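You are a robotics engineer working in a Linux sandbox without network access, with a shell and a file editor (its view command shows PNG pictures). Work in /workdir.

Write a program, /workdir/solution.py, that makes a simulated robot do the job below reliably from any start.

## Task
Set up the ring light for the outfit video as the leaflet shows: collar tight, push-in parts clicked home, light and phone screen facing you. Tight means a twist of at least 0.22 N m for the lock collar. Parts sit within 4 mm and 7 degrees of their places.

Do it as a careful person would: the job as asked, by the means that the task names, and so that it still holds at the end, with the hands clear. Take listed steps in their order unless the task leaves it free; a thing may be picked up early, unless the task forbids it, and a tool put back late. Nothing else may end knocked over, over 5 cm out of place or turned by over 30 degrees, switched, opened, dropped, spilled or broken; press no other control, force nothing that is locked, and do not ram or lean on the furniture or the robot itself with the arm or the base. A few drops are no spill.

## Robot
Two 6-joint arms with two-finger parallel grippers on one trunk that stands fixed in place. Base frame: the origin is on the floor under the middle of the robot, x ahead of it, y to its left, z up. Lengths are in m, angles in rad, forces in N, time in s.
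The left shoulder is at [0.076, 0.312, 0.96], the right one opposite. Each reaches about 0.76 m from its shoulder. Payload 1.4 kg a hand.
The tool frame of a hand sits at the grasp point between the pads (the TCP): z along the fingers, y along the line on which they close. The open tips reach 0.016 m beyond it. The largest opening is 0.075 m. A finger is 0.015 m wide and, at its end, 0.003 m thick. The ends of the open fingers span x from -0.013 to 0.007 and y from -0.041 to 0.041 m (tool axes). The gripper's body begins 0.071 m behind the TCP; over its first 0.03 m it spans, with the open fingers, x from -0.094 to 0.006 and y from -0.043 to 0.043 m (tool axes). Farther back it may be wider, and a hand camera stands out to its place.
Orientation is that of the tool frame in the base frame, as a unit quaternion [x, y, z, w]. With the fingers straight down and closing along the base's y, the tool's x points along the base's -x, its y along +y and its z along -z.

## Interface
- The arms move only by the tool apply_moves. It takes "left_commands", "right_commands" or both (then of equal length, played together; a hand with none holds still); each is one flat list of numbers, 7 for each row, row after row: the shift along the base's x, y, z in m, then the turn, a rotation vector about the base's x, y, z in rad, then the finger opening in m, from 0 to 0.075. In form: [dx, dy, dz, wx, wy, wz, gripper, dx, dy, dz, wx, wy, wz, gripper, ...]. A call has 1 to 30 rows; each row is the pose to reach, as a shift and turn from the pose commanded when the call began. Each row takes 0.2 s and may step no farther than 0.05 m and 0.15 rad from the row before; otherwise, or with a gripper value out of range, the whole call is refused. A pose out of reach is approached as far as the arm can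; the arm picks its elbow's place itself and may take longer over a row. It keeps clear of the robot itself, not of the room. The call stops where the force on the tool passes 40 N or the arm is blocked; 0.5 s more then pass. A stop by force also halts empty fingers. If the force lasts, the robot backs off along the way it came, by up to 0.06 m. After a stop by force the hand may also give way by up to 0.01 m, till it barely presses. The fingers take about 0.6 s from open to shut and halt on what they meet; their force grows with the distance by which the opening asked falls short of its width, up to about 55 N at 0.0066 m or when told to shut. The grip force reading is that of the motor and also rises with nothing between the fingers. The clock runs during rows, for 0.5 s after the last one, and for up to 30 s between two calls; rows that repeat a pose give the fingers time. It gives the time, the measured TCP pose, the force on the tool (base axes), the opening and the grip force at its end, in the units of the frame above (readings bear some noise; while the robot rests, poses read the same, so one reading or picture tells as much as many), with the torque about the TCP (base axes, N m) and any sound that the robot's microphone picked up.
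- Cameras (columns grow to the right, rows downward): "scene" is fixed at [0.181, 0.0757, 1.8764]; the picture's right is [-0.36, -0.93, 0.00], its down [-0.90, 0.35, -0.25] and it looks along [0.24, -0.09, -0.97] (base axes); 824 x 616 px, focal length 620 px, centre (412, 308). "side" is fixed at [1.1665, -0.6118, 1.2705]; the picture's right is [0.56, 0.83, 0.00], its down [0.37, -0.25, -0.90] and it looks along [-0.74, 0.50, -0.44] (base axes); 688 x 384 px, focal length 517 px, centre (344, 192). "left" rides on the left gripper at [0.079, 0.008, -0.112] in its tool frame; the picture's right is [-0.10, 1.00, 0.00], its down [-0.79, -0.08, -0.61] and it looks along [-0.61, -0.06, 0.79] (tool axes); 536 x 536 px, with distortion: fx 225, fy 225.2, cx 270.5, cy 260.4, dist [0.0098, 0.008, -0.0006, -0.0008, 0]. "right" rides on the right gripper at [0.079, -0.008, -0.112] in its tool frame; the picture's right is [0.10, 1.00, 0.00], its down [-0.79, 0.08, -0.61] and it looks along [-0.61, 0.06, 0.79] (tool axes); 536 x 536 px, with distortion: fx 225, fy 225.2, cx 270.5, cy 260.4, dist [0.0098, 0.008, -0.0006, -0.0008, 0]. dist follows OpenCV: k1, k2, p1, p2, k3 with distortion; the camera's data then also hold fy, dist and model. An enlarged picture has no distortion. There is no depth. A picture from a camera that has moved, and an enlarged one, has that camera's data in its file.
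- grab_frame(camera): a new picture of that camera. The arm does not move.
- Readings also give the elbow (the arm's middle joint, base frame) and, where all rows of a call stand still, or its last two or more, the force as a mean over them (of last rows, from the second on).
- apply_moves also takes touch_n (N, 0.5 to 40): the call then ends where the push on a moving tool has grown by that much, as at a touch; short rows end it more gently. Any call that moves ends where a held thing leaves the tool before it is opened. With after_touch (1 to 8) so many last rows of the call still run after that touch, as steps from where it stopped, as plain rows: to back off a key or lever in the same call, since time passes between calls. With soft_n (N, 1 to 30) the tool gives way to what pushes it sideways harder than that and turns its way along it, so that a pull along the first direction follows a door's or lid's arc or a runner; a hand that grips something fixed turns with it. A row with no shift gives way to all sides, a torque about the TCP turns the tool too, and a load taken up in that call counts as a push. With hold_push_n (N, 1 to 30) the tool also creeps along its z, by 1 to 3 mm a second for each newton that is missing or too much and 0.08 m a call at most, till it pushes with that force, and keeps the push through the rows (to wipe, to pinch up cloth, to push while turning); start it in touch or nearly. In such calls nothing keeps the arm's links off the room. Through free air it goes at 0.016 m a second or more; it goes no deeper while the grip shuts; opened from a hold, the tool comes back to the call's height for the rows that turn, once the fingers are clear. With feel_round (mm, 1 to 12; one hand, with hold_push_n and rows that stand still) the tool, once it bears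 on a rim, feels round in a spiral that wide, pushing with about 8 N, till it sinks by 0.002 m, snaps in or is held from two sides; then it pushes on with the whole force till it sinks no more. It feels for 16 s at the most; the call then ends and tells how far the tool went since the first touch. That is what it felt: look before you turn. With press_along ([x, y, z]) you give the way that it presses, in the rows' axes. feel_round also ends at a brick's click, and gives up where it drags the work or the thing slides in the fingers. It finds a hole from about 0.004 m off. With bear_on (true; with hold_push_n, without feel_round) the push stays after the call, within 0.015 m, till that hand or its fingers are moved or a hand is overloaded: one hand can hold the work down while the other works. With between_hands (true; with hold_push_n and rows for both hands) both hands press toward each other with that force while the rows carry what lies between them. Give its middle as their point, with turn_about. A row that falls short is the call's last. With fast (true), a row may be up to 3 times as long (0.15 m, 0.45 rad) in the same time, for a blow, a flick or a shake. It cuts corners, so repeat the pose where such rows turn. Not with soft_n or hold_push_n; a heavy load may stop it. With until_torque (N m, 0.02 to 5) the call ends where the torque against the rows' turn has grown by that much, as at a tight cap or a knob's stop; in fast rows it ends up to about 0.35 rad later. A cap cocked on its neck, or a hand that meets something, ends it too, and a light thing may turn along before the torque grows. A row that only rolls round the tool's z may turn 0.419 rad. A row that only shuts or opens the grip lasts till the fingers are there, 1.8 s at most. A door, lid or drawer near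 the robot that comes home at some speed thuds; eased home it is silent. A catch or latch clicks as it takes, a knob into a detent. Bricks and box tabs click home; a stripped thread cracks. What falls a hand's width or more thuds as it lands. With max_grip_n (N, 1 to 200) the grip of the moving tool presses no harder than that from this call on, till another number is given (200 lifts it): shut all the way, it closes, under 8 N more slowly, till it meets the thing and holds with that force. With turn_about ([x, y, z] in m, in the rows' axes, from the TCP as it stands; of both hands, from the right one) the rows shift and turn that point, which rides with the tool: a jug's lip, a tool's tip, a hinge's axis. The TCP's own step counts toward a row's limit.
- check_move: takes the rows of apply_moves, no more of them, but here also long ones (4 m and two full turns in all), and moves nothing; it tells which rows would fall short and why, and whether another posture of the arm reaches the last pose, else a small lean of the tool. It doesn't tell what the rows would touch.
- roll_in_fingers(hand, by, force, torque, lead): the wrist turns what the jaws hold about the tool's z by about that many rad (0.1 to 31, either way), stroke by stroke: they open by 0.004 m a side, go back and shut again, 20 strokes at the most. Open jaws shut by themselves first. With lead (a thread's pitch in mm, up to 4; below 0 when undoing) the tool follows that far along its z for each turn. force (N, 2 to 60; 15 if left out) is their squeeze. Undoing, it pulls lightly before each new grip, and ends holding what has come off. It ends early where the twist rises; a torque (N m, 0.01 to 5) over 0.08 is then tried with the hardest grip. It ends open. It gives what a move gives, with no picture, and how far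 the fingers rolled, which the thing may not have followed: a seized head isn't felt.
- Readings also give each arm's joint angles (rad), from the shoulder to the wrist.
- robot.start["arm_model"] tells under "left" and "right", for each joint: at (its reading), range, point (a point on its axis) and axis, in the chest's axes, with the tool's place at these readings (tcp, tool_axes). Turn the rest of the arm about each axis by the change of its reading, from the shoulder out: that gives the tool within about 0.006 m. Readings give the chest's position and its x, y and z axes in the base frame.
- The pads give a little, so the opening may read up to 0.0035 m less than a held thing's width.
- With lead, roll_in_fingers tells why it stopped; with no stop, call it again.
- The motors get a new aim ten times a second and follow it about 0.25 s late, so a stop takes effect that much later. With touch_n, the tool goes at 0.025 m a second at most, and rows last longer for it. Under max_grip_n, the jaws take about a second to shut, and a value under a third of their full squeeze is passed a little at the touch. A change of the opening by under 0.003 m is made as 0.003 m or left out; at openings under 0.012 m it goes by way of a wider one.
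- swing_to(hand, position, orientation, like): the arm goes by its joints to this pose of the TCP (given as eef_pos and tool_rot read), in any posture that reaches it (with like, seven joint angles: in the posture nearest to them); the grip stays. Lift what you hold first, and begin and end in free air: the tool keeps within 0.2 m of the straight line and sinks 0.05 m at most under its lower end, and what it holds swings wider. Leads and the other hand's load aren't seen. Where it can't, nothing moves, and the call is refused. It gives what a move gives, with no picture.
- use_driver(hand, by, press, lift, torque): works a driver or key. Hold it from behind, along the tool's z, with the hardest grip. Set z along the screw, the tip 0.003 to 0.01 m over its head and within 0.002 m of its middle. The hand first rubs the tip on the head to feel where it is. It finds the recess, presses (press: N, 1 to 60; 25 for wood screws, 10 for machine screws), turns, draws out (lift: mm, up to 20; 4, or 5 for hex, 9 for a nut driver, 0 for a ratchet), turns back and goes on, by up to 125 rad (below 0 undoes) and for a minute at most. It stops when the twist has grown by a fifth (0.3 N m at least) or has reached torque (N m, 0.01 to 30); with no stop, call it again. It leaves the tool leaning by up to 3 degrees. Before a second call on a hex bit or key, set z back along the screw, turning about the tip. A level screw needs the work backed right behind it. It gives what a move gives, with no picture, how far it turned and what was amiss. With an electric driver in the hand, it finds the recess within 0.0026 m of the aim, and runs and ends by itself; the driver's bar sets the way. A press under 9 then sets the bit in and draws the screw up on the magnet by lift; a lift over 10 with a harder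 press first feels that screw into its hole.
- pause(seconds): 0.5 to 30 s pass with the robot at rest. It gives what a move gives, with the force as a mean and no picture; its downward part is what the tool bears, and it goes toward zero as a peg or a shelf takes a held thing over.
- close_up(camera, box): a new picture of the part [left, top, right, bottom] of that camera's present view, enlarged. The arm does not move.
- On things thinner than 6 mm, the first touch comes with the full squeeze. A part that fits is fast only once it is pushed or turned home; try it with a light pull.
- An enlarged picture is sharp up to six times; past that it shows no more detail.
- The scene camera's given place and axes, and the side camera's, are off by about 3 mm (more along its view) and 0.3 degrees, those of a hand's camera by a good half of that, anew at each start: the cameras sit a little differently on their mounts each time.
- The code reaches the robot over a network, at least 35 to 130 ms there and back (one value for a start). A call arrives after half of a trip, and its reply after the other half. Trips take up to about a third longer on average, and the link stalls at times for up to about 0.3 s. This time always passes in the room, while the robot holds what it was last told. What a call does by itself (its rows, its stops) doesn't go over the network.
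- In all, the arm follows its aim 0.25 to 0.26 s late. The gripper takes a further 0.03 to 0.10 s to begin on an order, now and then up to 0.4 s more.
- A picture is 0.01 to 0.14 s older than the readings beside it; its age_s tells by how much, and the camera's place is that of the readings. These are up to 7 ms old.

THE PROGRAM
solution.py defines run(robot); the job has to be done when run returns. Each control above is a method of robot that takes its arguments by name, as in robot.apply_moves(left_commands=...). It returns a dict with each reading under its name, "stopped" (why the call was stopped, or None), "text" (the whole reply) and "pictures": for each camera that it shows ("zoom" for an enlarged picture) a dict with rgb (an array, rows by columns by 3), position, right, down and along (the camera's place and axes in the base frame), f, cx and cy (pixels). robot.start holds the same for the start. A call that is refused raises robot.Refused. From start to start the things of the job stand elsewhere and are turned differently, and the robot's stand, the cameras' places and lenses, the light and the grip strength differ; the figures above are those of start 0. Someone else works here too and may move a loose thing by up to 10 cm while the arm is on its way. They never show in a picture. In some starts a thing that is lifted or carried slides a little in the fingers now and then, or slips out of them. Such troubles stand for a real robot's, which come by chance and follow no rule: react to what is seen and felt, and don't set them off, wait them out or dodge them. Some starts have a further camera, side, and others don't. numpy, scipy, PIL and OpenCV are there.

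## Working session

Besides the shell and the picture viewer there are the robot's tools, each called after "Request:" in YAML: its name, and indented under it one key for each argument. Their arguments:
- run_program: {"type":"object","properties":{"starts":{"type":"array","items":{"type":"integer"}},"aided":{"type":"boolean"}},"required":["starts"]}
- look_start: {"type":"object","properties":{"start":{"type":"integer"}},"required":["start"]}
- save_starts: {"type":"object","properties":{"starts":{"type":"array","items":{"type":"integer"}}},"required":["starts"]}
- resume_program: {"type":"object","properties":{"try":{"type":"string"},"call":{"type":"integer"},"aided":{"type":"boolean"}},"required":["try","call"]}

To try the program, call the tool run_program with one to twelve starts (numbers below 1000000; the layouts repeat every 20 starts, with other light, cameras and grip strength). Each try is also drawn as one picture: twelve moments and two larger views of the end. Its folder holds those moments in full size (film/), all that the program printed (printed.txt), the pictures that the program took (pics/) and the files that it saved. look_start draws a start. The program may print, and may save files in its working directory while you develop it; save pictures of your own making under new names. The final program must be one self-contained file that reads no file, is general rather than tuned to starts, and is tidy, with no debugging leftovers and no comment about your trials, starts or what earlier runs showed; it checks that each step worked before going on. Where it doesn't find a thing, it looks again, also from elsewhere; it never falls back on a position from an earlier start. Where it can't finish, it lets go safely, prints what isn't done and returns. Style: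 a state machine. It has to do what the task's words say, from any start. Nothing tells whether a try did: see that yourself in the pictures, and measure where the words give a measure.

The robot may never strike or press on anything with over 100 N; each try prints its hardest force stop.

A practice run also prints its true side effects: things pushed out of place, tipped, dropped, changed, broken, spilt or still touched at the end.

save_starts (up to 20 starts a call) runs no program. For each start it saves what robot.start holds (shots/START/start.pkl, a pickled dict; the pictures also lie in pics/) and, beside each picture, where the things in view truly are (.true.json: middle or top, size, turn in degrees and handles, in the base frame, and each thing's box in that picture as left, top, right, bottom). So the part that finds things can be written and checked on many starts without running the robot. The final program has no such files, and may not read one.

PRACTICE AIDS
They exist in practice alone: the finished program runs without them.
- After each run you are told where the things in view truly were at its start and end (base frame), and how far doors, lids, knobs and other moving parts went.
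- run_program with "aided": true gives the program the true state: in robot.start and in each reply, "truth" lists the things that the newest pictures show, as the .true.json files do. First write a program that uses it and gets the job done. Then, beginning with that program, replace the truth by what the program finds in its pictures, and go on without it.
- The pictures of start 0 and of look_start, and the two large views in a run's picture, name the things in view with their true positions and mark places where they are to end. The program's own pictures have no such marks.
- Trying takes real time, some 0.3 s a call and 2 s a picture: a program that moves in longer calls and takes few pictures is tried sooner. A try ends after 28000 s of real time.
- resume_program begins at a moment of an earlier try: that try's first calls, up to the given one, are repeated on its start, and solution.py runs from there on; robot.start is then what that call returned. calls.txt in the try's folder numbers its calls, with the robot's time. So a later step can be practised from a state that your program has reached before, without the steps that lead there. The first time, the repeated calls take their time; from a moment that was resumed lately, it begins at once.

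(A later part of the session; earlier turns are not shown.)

Request:
run_program:
  starts: [20,21,24,25]
  aided: true

```text
start 20: the program ran to its end; ended at 564 s after 362 calls; force stops 0; side effects: rl bar is still touched; picture: runs/027_start20/film.png
truly, at the start (base frame, m): light stand base middle [0.545, 0.0, 0.793], turned -90.0 degrees; shutter remote middle [0.517, -0.205, 0.755], turned 151.0 degrees; crossbar middle [0.411, 0.219, 0.749], turned -97.0 degrees; phone middle [0.485, 0.345, 0.8], turned -90.0 degrees; battery pack middle [0.351, -0.205, 0.742], turned -176.0 degrees; battery pack middle [0.424, -0.313, 0.742], turned 6.0 degrees; dimmer knob middle [0.473, -0.452, 0.729], turned 111.0 degrees; lock collar middle [0.576, -0.414, 0.737], turned 168.0 degrees; ring light middle [0.605, 0.3, 0.82], turned -90.0 degrees; phone cradle middle [0.486, 0.215, 0.768], turned -90.0 degrees; microphone middle [0.654, -0.147, 0.74], turned -107.0 degrees; microphone windshield middle [0.587, -0.349, 0.747], turned -20.0 degrees; beige felt board middle [0.505, 0.0, 0.731], turned -90.0 degrees; floral shorts middle [0.459, 0.569, 0.754], its own corners (two of the hem, then the upper outer ends) [[0.449, 0.523, 0.721], [0.578, 0.532, 0.721], [0.577, 0.636, 0.725], [0.429, 0.662, 0.722]], the middle of its top edge [0.535, 0.589, 0.721], 18% lying open
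truly, at the end (base frame, m): light stand base middle [0.438, -0.123, 0.793], turned -89.0 degrees; shutter remote middle [0.403, -0.222, 0.771], turned -89.0 degrees; crossbar middle [0.242, -0.469, 1.121], turned 139.0 degrees; phone middle [0.481, 0.34, 0.8], turned -90.0 degrees; battery pack middle [0.402, -0.1, 0.759], turned -88.0 degrees; battery pack middle [0.401, -0.032, 0.76], turned 91.0 degrees; dimmer knob middle [0.402, -0.166, 0.755], turned -140.0 degrees; lock collar middle [0.572, -0.419, 0.737], turned 168.0 degrees; ring light middle [0.601, 0.294, 0.82], turned -90.0 degrees; phone cradle middle [0.482, 0.21, 0.768], turned -90.0 degrees; microphone middle [0.653, -0.153, 0.74], turned -17.0 degrees; microphone windshield middle [0.588, -0.354, 0.747], turned -2.0 degrees; floral shorts middle [0.459, 0.569, 0.754], its own corners (two of the hem, then the upper outer ends) [[0.449, 0.523, 0.721], [0.578, 0.532, 0.721], [0.577, 0.636, 0.725], [0.429, 0.662, 0.722]], the middle of its top edge [0.535, 0.589, 0.721], 18% lying open
SETBACK #167 the right arm was stopped: stopped in row 14 (right hand): the held thing left the tool; the commanded pose is now the measured one
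SETBACK #320 the crossbar is not in the fingers
SETBACK #351 the crossbar is not in the fingers
SETBACK #362 no grip reaches the crossbar

start 21: the program ran to its end; ended at 1218 s after 714 calls; force stops 0; side effects: none; picture: runs/027_start21/film.png
truly, at the start (base frame, m): light stand base middle [0.469, -0.177, 0.793], turned 172.0 degrees; shutter remote middle [0.732, -0.355, 0.727], turned 121.0 degrees; crossbar middle [0.317, 0.194, 0.737], turned 91.0 degrees; phone middle [0.479, 0.232, 0.8], turned -89.0 degrees; battery pack middle [0.351, -0.491, 0.742], turned -118.0 degrees; battery pack middle [0.361, -0.422, 0.742], turned -5.0 degrees; dimmer knob middle [0.515, -0.319, 0.738], turned -176.0 degrees; lock collar middle [0.554, -0.497, 0.737], turned -78.0 degrees; ring light middle [0.6, 0.189, 0.82], turned -89.0 degrees; phone cradle middle [0.481, 0.102, 0.768], turned -89.0 degrees; microphone middle [0.501, -0.54, 0.74], turned 142.0 degrees; microphone windshield middle [0.373, -0.34, 0.747], turned 131.0 degrees; beige felt board middle [0.503, -0.113, 0.731], turned -89.0 degrees
truly, at the end (base frame, m): light stand base middle [0.427, -0.12, 0.793], turned -89.0 degrees; shutter remote middle [0.392, -0.218, 0.771], turned -89.0 degrees; crossbar middle [0.473, -0.12, 0.817], turned -88.0 degrees; phone middle [0.462, 0.014, 0.905], turned -88.0 degrees; battery pack middle [0.391, -0.097, 0.759], turned 92.0 degrees; battery pack middle [0.389, -0.029, 0.759], turned 91.0 degrees; dimmer knob middle [0.392, -0.163, 0.755], turned 174.0 degrees; lock collar middle [0.472, -0.119, 0.824], turned -66.0 degrees; ring light middle [0.472, -0.119, 0.932], turned -89.0 degrees; phone cradle middle [0.469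, 0.015, 0.855], turned -88.0 degrees; microphone middle [0.477, -0.255, 0.855], turned 148.0 degrees; microphone windshield middle [0.477, -0.255, 0.885], turned -94.0 degrees; floral shorts middle [0.459, 0.469, 0.754], its own corners (two of the hem, then the upper outer ends) [[0.449, 0.423, 0.721], [0.578, 0.432, 0.721], [0.578, 0.536, 0.725], [0.429, 0.562, 0.722]], the middle of its top edge [0.535, 0.489, 0.721], 18% lying open
The stand is set up, but the phone did not click.

start 24: the program ran to its end; ended at 114 s after 90 calls; force stops 0; side effects: none; picture: runs/027_start24/film.png
truly, at the start (base frame, m): light stand base middle [0.495, 0.0, 0.793], turned -90.0 degrees; shutter remote middle [0.327, -0.32, 0.755], turned -30.0 degrees; crossbar middle [0.338, 0.123, 0.748], turned 107.0 degrees; phone middle [0.435, 0.345, 0.8], turned -90.0 degrees; battery pack middle [0.414, -0.451, 0.74], turned 54.0 degrees; battery pack middle [0.497, -0.357, 0.742], turned 101.0 degrees; dimmer knob middle [0.265, -0.186, 0.729], turned -138.0 degrees; lock collar middle [0.331, -0.39, 0.737], turned -89.0 degrees; ring light middle [0.555, 0.3, 0.82], turned -90.0 degrees; phone cradle middle [0.436, 0.215, 0.768], turned -90.0 degrees; microphone middle [0.611, -0.158, 0.74], turned 170.0 degrees; microphone windshield middle [0.595, -0.288, 0.747], turned 113.0 degrees; beige felt board middle [0.455, 0.0, 0.731], turned -90.0 degrees
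truly, at the end (base frame, m): light stand base middle [0.495, 0.0, 0.793], turned -90.0 degrees; shutter remote middle [0.327, -0.32, 0.755], turned -30.0 degrees; crossbar middle [0.338, 0.123, 0.748], turned 107.0 degrees; phone middle [0.435, 0.345, 0.8], turned -90.0 degrees; battery pack middle [0.414, -0.451, 0.74], turned 54.0 degrees; battery pack middle [0.497, -0.357, 0.742], turned 101.0 degrees; dimmer knob middle [0.265, -0.186, 0.729], turned -138.0 degrees; lock collar middle [0.331, -0.39, 0.737], turned -89.0 degrees; ring light middle [0.555, 0.3, 0.82], turned -90.0 degrees; phone cradle middle [0.436, 0.215, 0.768], turned -90.0 degrees; microphone middle [0.611, -0.158, 0.74], turned 170.0 degrees; microphone windshield middle [0.595, -0.288, 0.747], turned 113.0 degrees; beige felt board middle [0.455, 0.0, 0.731], turned -90.0 degrees
SETBACK #36 there is no room for the crossbar
SETBACK #54 there is no room for the crossbar
SETBACK #72 there is no room for the crossbar
SETBACK #90 there is no room for the crossbar

start 25: the program ran to its end; ended at 1215 s after 730 calls; force stops 0; side effects: none; picture: runs/027_start25/film.png
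truly, at the start (base frame, m): light stand base middle [0.585, -0.148, 0.793], turned -90.0 degrees; shutter remote middle [0.581, -0.307, 0.755], turned 82.0 degrees; crossbar middle [0.382, 0.054, 0.742], turned -91.0 degrees; phone middle [0.525, 0.197, 0.8], turned -90.0 degrees; battery pack middle [0.455, -0.293, 0.742], turned -123.0 degrees; battery pack middle [0.565, -0.528, 0.742], turned -173.0 degrees; dimmer knob middle [0.467, -0.505, 0.738], turned -50.0 degrees; lock collar middle [0.564, -0.391, 0.737], turned 167.0 degrees; ring light middle [0.645, 0.152, 0.82], turned -90.0 degrees; phone cradle middle [0.525, 0.067, 0.768], turned -90.0 degrees; microphone middle [0.516, -0.31, 0.74], turned -165.0 degrees; microphone windshield middle [0.634, -0.513, 0.747], turned 108.0 degrees; beige felt board middle [0.545, -0.148, 0.731], turned -90.0 degrees; floral shorts middle [0.509, 0.419, 0.754], its own corners (two of the hem, then the upper outer ends) [[0.499, 0.373, 0.721], [0.628, 0.382, 0.721], [0.628, 0.486, 0.725], [0.479, 0.512, 0.722]], the middle of its top edge [0.585, 0.439, 0.721], 18% lying open
truly, at the end (base frame, m): light stand base middle [0.465, -0.157, 0.793], turned -90.0 degrees; shutter remote middle [0.427, -0.255, 0.771], turned -90.0 degrees; crossbar middle [0.509, -0.157, 0.817], turned -90.0 degrees; phone middle [0.618, -0.045, 0.733], turned -40.0 degrees; battery pack middle [0.429, -0.133, 0.759], turned 89.0 degrees; battery pack middle [0.429, -0.065, 0.759], turned -92.0 degrees; dimmer knob middle [0.428, -0.199, 0.755], turned -68.0 degrees; lock collar middle [0.51, -0.157, 0.824], turned -158.0 degrees; ring light middle [0.51, -0.157, 0.932], turned -89.0 degrees; phone cradle middle [0.51, -0.022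, 0.855], turned -91.0 degrees; microphone middle [0.509, -0.292, 0.855], turned -130.0 degrees; microphone windshield middle [0.509, -0.292, 0.885], turned 124.0 degrees
SETBACK #712 the phone is not in its seat
SETBACK #720 no grip reaches the phone
SETBACK #725 no grip reaches the phone
SETBACK #730 no grip reaches the phone
```

```bash
cd /workdir/dev; cat l.sh m.py; for s in 20 21 25; do echo == $s; grep -E 'STATE|SETBACK|SEATED|PRESSED|PLAN|END' ../runs/027_start$s/log.txt | cut -c1-150 | grep -v 'STATE insp'; done
```

```text
#!/bin/bash
# l.sh RUN [from [to]] : log lines ; without from: only the headlines
f=$(ls -d /workdir/runs/$1* | head -1)/log.txt
if [ -z "$2" ]; then grep -v -E '^#[0-9]+   (move|left|right|scene) ' $f | cut -c1-170; grep BAD $f | cut -c1-120; else awk -v a=$2 -v b=${3:-99999} '{n=substr($1,2)+0; if(n>=a&&n<=b)print}' $f | sed -E 's/ +/ /g' | cut -c1-175; fi
"""m.py RUN n1 n2_name ... : montage of fit overlays"""
import sys,glob,cv2,numpy as np
from mont import montage
run=glob.glob(f'/workdir/runs/{sys.argv[1]}*')[0];F=[]
for a in sys.argv[2:]:
    n,_,name=a.partition('_');F+=sorted(glob.glob(f'{run}/fit/{int(n):04d}_*{name}*'))
cols=2 if len(F)<=4 else 3 if len(F)<=9 else 4
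montage([cv2.imread(f)[:,:,::-1] for f in F],'/workdir/v/a.jpg',cols,536 if cols<4 else 400)
== 20
#0 STATE survey battery t 0.0 wall 0
#33 STATE place_base battery t 66.5 wall 82
#35 PLAN second battery right legs 1 price 1.5 w 0.05 tilt 2 -> 0 cpu0.2
#52 STATE place_base battery t 92.6 wall 108
#54 PLAN remote right legs 1 price 1.4 w 0.032 tilt 0 -> 0 cpu0.0
#72 STATE place_base battery t 128.9 wall 143
#91 STATE survey battery t 156.8 wall 175
#104 STATE place_base battery t 156.8 wall 188
#105 STATE fetch battery t 156.8 wall 189
#107 PLAN battery right legs 1 price 1.6 w 0.05 tilt 1 -> 0 cpu0.5
#116 STATE insert battery t 177.3 wall 202
#138 SEATED battery True False [-92.02 -35.8   18.49] tilt 2.6
#138 STATE press battery t 209.0 wall 237
#138 PLAN battery right legs 1 price 2.1 w 0.04 tilt 2 -> 2 cpu0.6
#152 PRESSED True
#153 SEATED battery True True [-91.97 -37.23  19.82] tilt 3.0
#154 STATE fetch second battery t 231.1 wall 253
#156 PLAN second battery right legs 1 price 1.7 w 0.05 tilt 0 -> 0 cpu0.4
#166 STATE insert second battery t 249.4 wall 266
#167 SETBACK the right arm was stopped: stopped in row 14 (right hand): the held thing left the tool; the commanded pose is now the measured one in ['
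#167 STATE recover second battery t 253.7 wall 269
#169 STATE survey second battery t 256.4 wall 270
#183 STATE fetch second battery t 261.1 wall 286
#185 PLAN second battery right legs 1 price 1.7 w 0.05 tilt 0 -> 0 cpu0.4
#193 STATE insert second battery t 285.3 wall 302
#212 SEATED second battery True True [-24.   -35.55  17.24] tilt 2.7
#213 STATE fetch remote t 318.1 wall 345
#215 PLAN remote right legs 1 price 0.4 w 0.032 tilt 0 -> 0 cpu0.0
#224 STATE insert remote t 334.5 wall 359
#239 SEATED remote True False [ 98.04 -35.61  15.1 ] tilt 0.6
#240 STATE fetch knob t 356.2 wall 385
#242 PLAN knob right legs 1 price 4.9 w 0.026000000000000002 tilt 25 -> 25 cpu2.7
#253 STATE insert knob t 376.6 wall 404
#276 SEATED knob True False [ 41.41 -35.99  15.74] tilt 0.2
#276 STATE press knob t 418.7 wall 457
#276 PLAN knob right legs 1 price 3.5 w 0.026000000000000002 tilt 5 -> 5 cpu1.7
#288 PRESSED True
#289 SEATED knob True True [ 41.74 -36.06  14.51] tilt 0.7
#290 STATE fetch crossbar t 440.5 wall 481
#293 PLAN crossbar right legs 1 price 5.3 w 0.032 tilt 37 -> 40 cpu0.1
#304 STATE insert crossbar t 471.6 wall 505
#320 SETBACK the crossbar is not in the fingers in ['insert', 'insert', 'check_hold']
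#320 STATE recover crossbar t 502.1 wall 546
#323 STATE survey crossbar t 506.6 wall 552
#331 STATE carry_on crossbar t 512.7 wall 566
#331 PLAN crossbar right legs 1 price 0.8 w 0.0316 tilt 29 -> 41 cpu0.0
#331 STATE insert crossbar t 512.7 wall 566
#351 SETBACK the crossbar is not in the fingers in ['insert', 'insert', 'check_hold']
#351 STATE recover crossbar t 551.1 wall 609
#354 STATE survey crossbar t 555.6 wall 615
#362 STATE carry_on crossbar t 561.7 wall 629
#362 PLAN crossbar none cpu0.0
#362 SETBACK no grip reaches the crossbar in ['carry_on', 'put_away', '_p', 'plan']
== 21
#0 STATE survey battery t 0.0 wall 0
#34 STATE place_base battery t 67.8 wall 81
#57 STATE survey battery t 103.0 wall 124
#71 STATE place_base battery t 103.0 wall 137
#73 STATE fetch battery t 103.0 wall 139
#75 PLAN battery right legs 1 price 1.8 w 0.04 tilt 2 -> 0 cpu0.6
#83 STATE insert battery t 125.0 wall 154
#104 SEATED battery True True [-91.83 -36.59  18.11] tilt 0.4
#107 STATE fetch second battery t 156.2 wall 189
#109 PLAN second battery right legs 1 price 1.9 w 0.05 tilt 1 -> 0 cpu0.7
#118 STATE insert second battery t 175.1 wall 203
#138 SEATED second battery True True [-24.17 -36.16  17.44] tilt 2.9
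#139 STATE fetch remote t 209.6 wall 235
#141 PLAN remote right legs 2 price 34.2 w 0.032 tilt 47 -> 0 cpu0.3
#150 STATE relay remote t 228.3 wall 249
#159 STATE fetch remote t 245.0 wall 263
#161 PLAN remote right legs 3 price 62.9 w 0.032 tilt 40 -> 10 cpu0.8
#172 STATE relay remote t 266.2 wall 278
#181 STATE fetch remote t 281.5 wall 293
#183 PLAN remote right legs 2 price 18.6 w 0.032 tilt 27 -> 10 cpu0.5
#194 STATE relay remote t 301.8 wall 309
#203 STATE fetch remote t 320.1 wall 328
#206 PLAN remote right legs 3 price 59.6 w 0.032 tilt 60 -> 10 cpu0.9
#218 STATE relay remote t 347.4 wall 348
#228 STATE fetch remote t 361.7 wall 366
#230 PLAN remote right legs 2 price 35.7 w 0.032 tilt 30 -> 10 cpu0.8
#239 STATE relay remote t 383.6 wall 383
#248 STATE fetch remote t 401.6 wall 400
#251 PLAN remote right legs 1 price 0.9 w 0.032 tilt 10 -> 10 cpu0.0
#259 STATE insert remote t 421.2 wall 416
#278 SEATED remote True False [ 97.45 -37.05  15.92] tilt 0.7
#279 STATE fetch knob t 449.7 wall 448
#281 PLAN knob right legs 1 price 3.8 w 0.026000000000000002 tilt 0 -> 0 cpu2.8
#291 STATE insert knob t 467.7 wall 465
#308 SEATED knob True True [ 42.03 -36.15  15.23] tilt 0.5
#309 STATE fetch crossbar t 489.9 wall 493
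#312 PLAN crossbar right legs 1 price 30.6 w 0.032 tilt 19 -> 10 cpu0.3
#325 STATE insert crossbar t 522.9 wall 519
#347 SEATED crossbar True False [-1.35 45.38 75.74] tilt 1.4
#349 STATE fetch collar t 565.5 wall 570
#351 PLAN collar right legs 1 price 3.1 w 0.038 tilt 15 -> 15 cpu1.4
#362 STATE insert collar t 587.5 wall 589
#376 SEATED collar True False [ 0.63 44.14 95.76] tilt 0.3
#376 STATE screw collar t 608.5 wall 617
#483 STATE fetch cradle t 873.4 wall 944
#483 PLAN cradle left legs 1 price 1.4 w 0.0277 tilt 19 -> 20 cpu0.1
#494 STATE insert cradle t 892.0 wall 960
#512 SEATED cradle True True [-135.19   -0.82   10.47] tilt 2.1
#514 STATE fetch microphone t 916.2 wall 997
#517 PLAN microphone right legs 1 price 7.0 w 0.022 tilt 10 -> 79 cpu0.5
#526 STATE insert microphone t 939.7 wall 1017
#547 SEATED microphone True False [137.08   2.48  13.67] tilt 1.0
#547 STATE press microphone t 970.9 wall 1058
#547 PLAN microphone right legs 1 price 0.5 w 0.022 tilt 0 -> 0 cpu0.0
#559 PRESSED True
#560 SEATED microphone True True [135.88  -0.02  10.85] tilt 0.0
#561 STATE fetch windshield t 991.3 wall 1084
#563 PLAN windshield right legs 1 price 2.5 w 0.036000000000000004 tilt 40 -> 50 cpu0.2
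#573 STATE insert windshield t 1011.7 wall 1100
#597 SEATED windshield True True [ 0.3  -0.24 46.54] tilt 1.0
#598 STATE fetch ring light t 1055.1 wall 1150
#598 PLAN ring light left legs 1 price 2.5 w 0.029256937206060884 tilt 46 -> 45 cpu0.0
#609 STATE insert ring light t 1076.8 wall 1170
#633 SEATED ring light True True [  3.68  46.31 109.75] tilt 1.3
#634 STATE fetch phone t 1117.2 wall 1221
#634 PLAN phone left legs 1 price 1.4 w 0.008 tilt 40 -> 39 cpu0.0
#643 STATE insert phone t 1130.1 wall 1233
#669 SEATED phone True False [ 0.78  1.51 21.02] tilt 1.2
#669 STATE press phone t 1170.9 wall 1292
#669 PLAN phone left legs 1 price 4.1 w 0.008 tilt 30 -> 30 cpu0.0
#682 PRESSED False
#683 SEATED phone True False [ 0.42  1.   18.54] tilt 1.4
#683 STATE press phone t 1188.7 wall 1320
#683 PLAN phone left legs 1 price 3.9 w 0.008 tilt 30 -> 30 cpu0.0
#699 PRESSED False
#700 SEATED phone True False [ 0.72  1.25 16.28] tilt 2.2
#701 STATE review  t 1209.4 wall 1350
#714 END wall 1366
== 25
#0 STATE survey battery t 0.0 wall 0
#34 STATE place_base battery t 64.3 wall 79
#36 PLAN crossbar right legs 1 price 31.6 w 0.032 tilt 11 -> 10 cpu0.4
#56 STATE place_base battery t 105.0 wall 119
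#58 PLAN second battery right legs 1 price 1.0 w 0.04 tilt 1 -> 0 cpu0.2
#77 STATE place_base battery t 131.7 wall 143
#79 PLAN remote right legs 1 price 0.9 w 0.032 tilt 20 -> 20 cpu0.0
#98 STATE place_base battery t 166.6 wall 173
#100 PLAN microphone right legs 1 price 4.5 w 0.02 tilt 1 -> 0 cpu0.7
#119 STATE place_base battery t 199.8 wall 204
#136 STATE survey battery t 225.2 wall 228
#149 STATE place_base battery t 225.2 wall 242
#150 STATE fetch battery t 225.2 wall 243
#152 PLAN battery right legs 1 price 2.4 w 0.05 tilt 30 -> 30 cpu0.3
#163 STATE insert battery t 247.4 wall 256
#184 SEATED battery True True [-92.98 -35.69  16.76] tilt 1.5
#185 STATE fetch second battery t 277.6 wall 284
#187 PLAN second battery right legs 1 price 1.8 w 0.05 tilt 1 -> 0 cpu0.8
#195 STATE insert second battery t 295.3 wall 300
#215 SEATED second battery True True [-23.33 -35.82  17.74] tilt 2.1
#216 STATE fetch remote t 327.7 wall 338
#219 PLAN remote right legs 2 price 6.9 w 0.032 tilt 0 -> 0 cpu0.5
#228 STATE relay remote t 353.5 wall 357
#237 STATE fetch remote t 364.9 wall 371
#240 PLAN remote right legs 1 price 0.5 w 0.032 tilt 0 -> 0 cpu0.0
#249 STATE insert remote t 383.8 wall 386
#264 SEATED remote True False [ 97.84 -36.3   14.57] tilt 0.4
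#265 STATE fetch knob t 407.5 wall 413
#267 PLAN knob right legs 1 price 3.3 w 0.026000000000000002 tilt 0 -> 0 cpu3.4
#276 STATE insert knob t 425.6 wall 431
#295 SEATED knob True True [ 41.84 -36.4   15.69] tilt 0.6
#296 STATE fetch crossbar t 451.0 wall 463
#298 PLAN crossbar right legs 1 price 22.3 w 0.027 tilt 0 -> 0 cpu0.3
#309 STATE insert crossbar t 468.6 wall 479
#324 SEATED crossbar True False [-0.22 44.79 75.63] tilt 1.5
#325 STATE fetch collar t 493.8 wall 507
#327 PLAN collar right legs 1 price 2.8 w 0.038 tilt 15 -> 15 cpu1.6
#336 STATE insert collar t 512.2 wall 528
#357 SEATED collar True False [-0.02 45.19 94.18] tilt 0.4
#357 STATE screw collar t 547.8 wall 573
#483 STATE fetch cradle t 824.1 wall 911
#483 PLAN cradle left legs 1 price 1.7 w 0.0277 tilt 30 -> 31 cpu0.1
#495 STATE insert cradle t 844.3 wall 927
#511 SEATED cradle True True [-134.97   -0.82   12.48] tilt 1.7
#512 STATE fetch microphone t 865.7 wall 961
#515 PLAN microphone right legs 2 price 15.0 w 0.022 tilt 2 -> 80 cpu2.6
#525 STATE relay microphone t 890.1 wall 983
#533 STATE fetch microphone t 900.0 wall 994
#535 PLAN microphone right legs 1 price 3.8 w 0.022 tilt 10 -> 80 cpu0.9
#545 STATE insert microphone t 919.4 wall 1011
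#567 SEATED microphone True False [135.31   1.    12.98] tilt 0.5
#567 STATE press microphone t 958.8 wall 1061
#567 PLAN microphone right legs 1 price 0.9 w 0.022 tilt 5 -> 5 cpu0.0
#579 PRESSED True
#580 SEATED microphone True True [134.55   0.42   9.57] tilt 0.2
#581 STATE fetch windshield t 979.5 wall 1088
#583 PLAN windshield right legs 1 price 2.3 w 0.036000000000000004 tilt 51 -> 40 cpu0.2
#593 STATE insert windshield t 998.9 wall 1103
#616 SEATED windshield True True [-0.68 -0.5  47.46] tilt 0.2
#617 STATE fetch ring light t 1030.5 wall 1138
#617 PLAN ring light left legs 1 price 2.9 w 0.030622971551394308 tilt 59 -> 59 cpu0.0
#630 STATE insert ring light t 1056.4 wall 1160
#653 SEATED ring light True False [  2.05  45.94 111.12] tilt 1.2
#653 STATE press ring light t 1091.4 wall 1206
#653 PLAN ring light right legs 1 price 5.0 w 0.029256937206060884 tilt 19 -> 19 cpu0.0
#667 PRESSED True
#668 SEATED ring light True True [  1.46  46.32 106.49] tilt 1.2
#669 STATE fetch phone t 1121.5 wall 1239
#669 PLAN phone left legs 1 price 3.3 w 0.008 tilt 50 -> 50 cpu0.0
#683 STATE insert phone t 1147.3 wall 1258
#712 SEATED phone False False [-8.04  9.71 12.78] tilt 1.9
#712 SETBACK the phone is not in its seat in ['inspect']
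#712 STATE recover phone t 1198.9 wall 1339
#714 STATE survey phone t 1202.2 wall 1340
#720 STATE fetch phone t 1206.7 wall 1350
#720 PLAN phone none cpu0.1
#720 SETBACK no grip reaches the phone in ['fetch', '_p', 'plan']
#720 STATE recover phone t 1206.7 wall 1350
#722 STATE survey phone t 1211.6 wall 1352
#725 STATE fetch phone t 1211.6 wall 1355
#725 PLAN phone none cpu0.1
#725 SETBACK no grip reaches the phone in ['fetch', '_p', 'plan']
#725 STATE recover phone t 1211.6 wall 1355
#727 STATE survey phone t 1214.9 wall 1357
#730 STATE fetch phone t 1214.9 wall 1360
#730 PLAN phone none cpu0.1
#730 SETBACK no grip reaches the phone in ['fetch', '_p', 'plan']
```

```bash
cd /workdir; wc -l src/*; ls runs | tail -12; ls runs/027*
```

```text
   167 src/a_math.py
   355 src/b_shapes.py
   327 src/c_world.py
   203 src/d_arm.py
   244 src/e_scene.py
   170 src/f_plan.py
   280 src/g_find.py
   258 src/h_work.py
   166 src/i_slide.py
    88 src/j_screw.py
   233 src/k_job.py
  2491 total
026_start32
026_start33
026_start34
026_start35
026_start36
026_start37
026_start38
026_start39
027_start20
027_start21
027_start24
027_start25
runs/027_start20:
calls.txt
film
film.png
fit
log.txt
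moves.pkl
pics
printed.txt
raw.txt
snap
solution.py

runs/027_start21:
calls.txt
film
film.png
fit
log.txt
moves.pkl
pics
printed.txt
raw.txt
snap
solution.py

runs/027_start24:
calls.txt
film
film.png
fit
log.txt
moves.pkl
pics
printed.txt
raw.txt
snap
solution.py

runs/027_start25:
calls.txt
film
film.png
fit
log.txt
moves.pkl
pics
printed.txt
raw.txt
snap
solution.py
```

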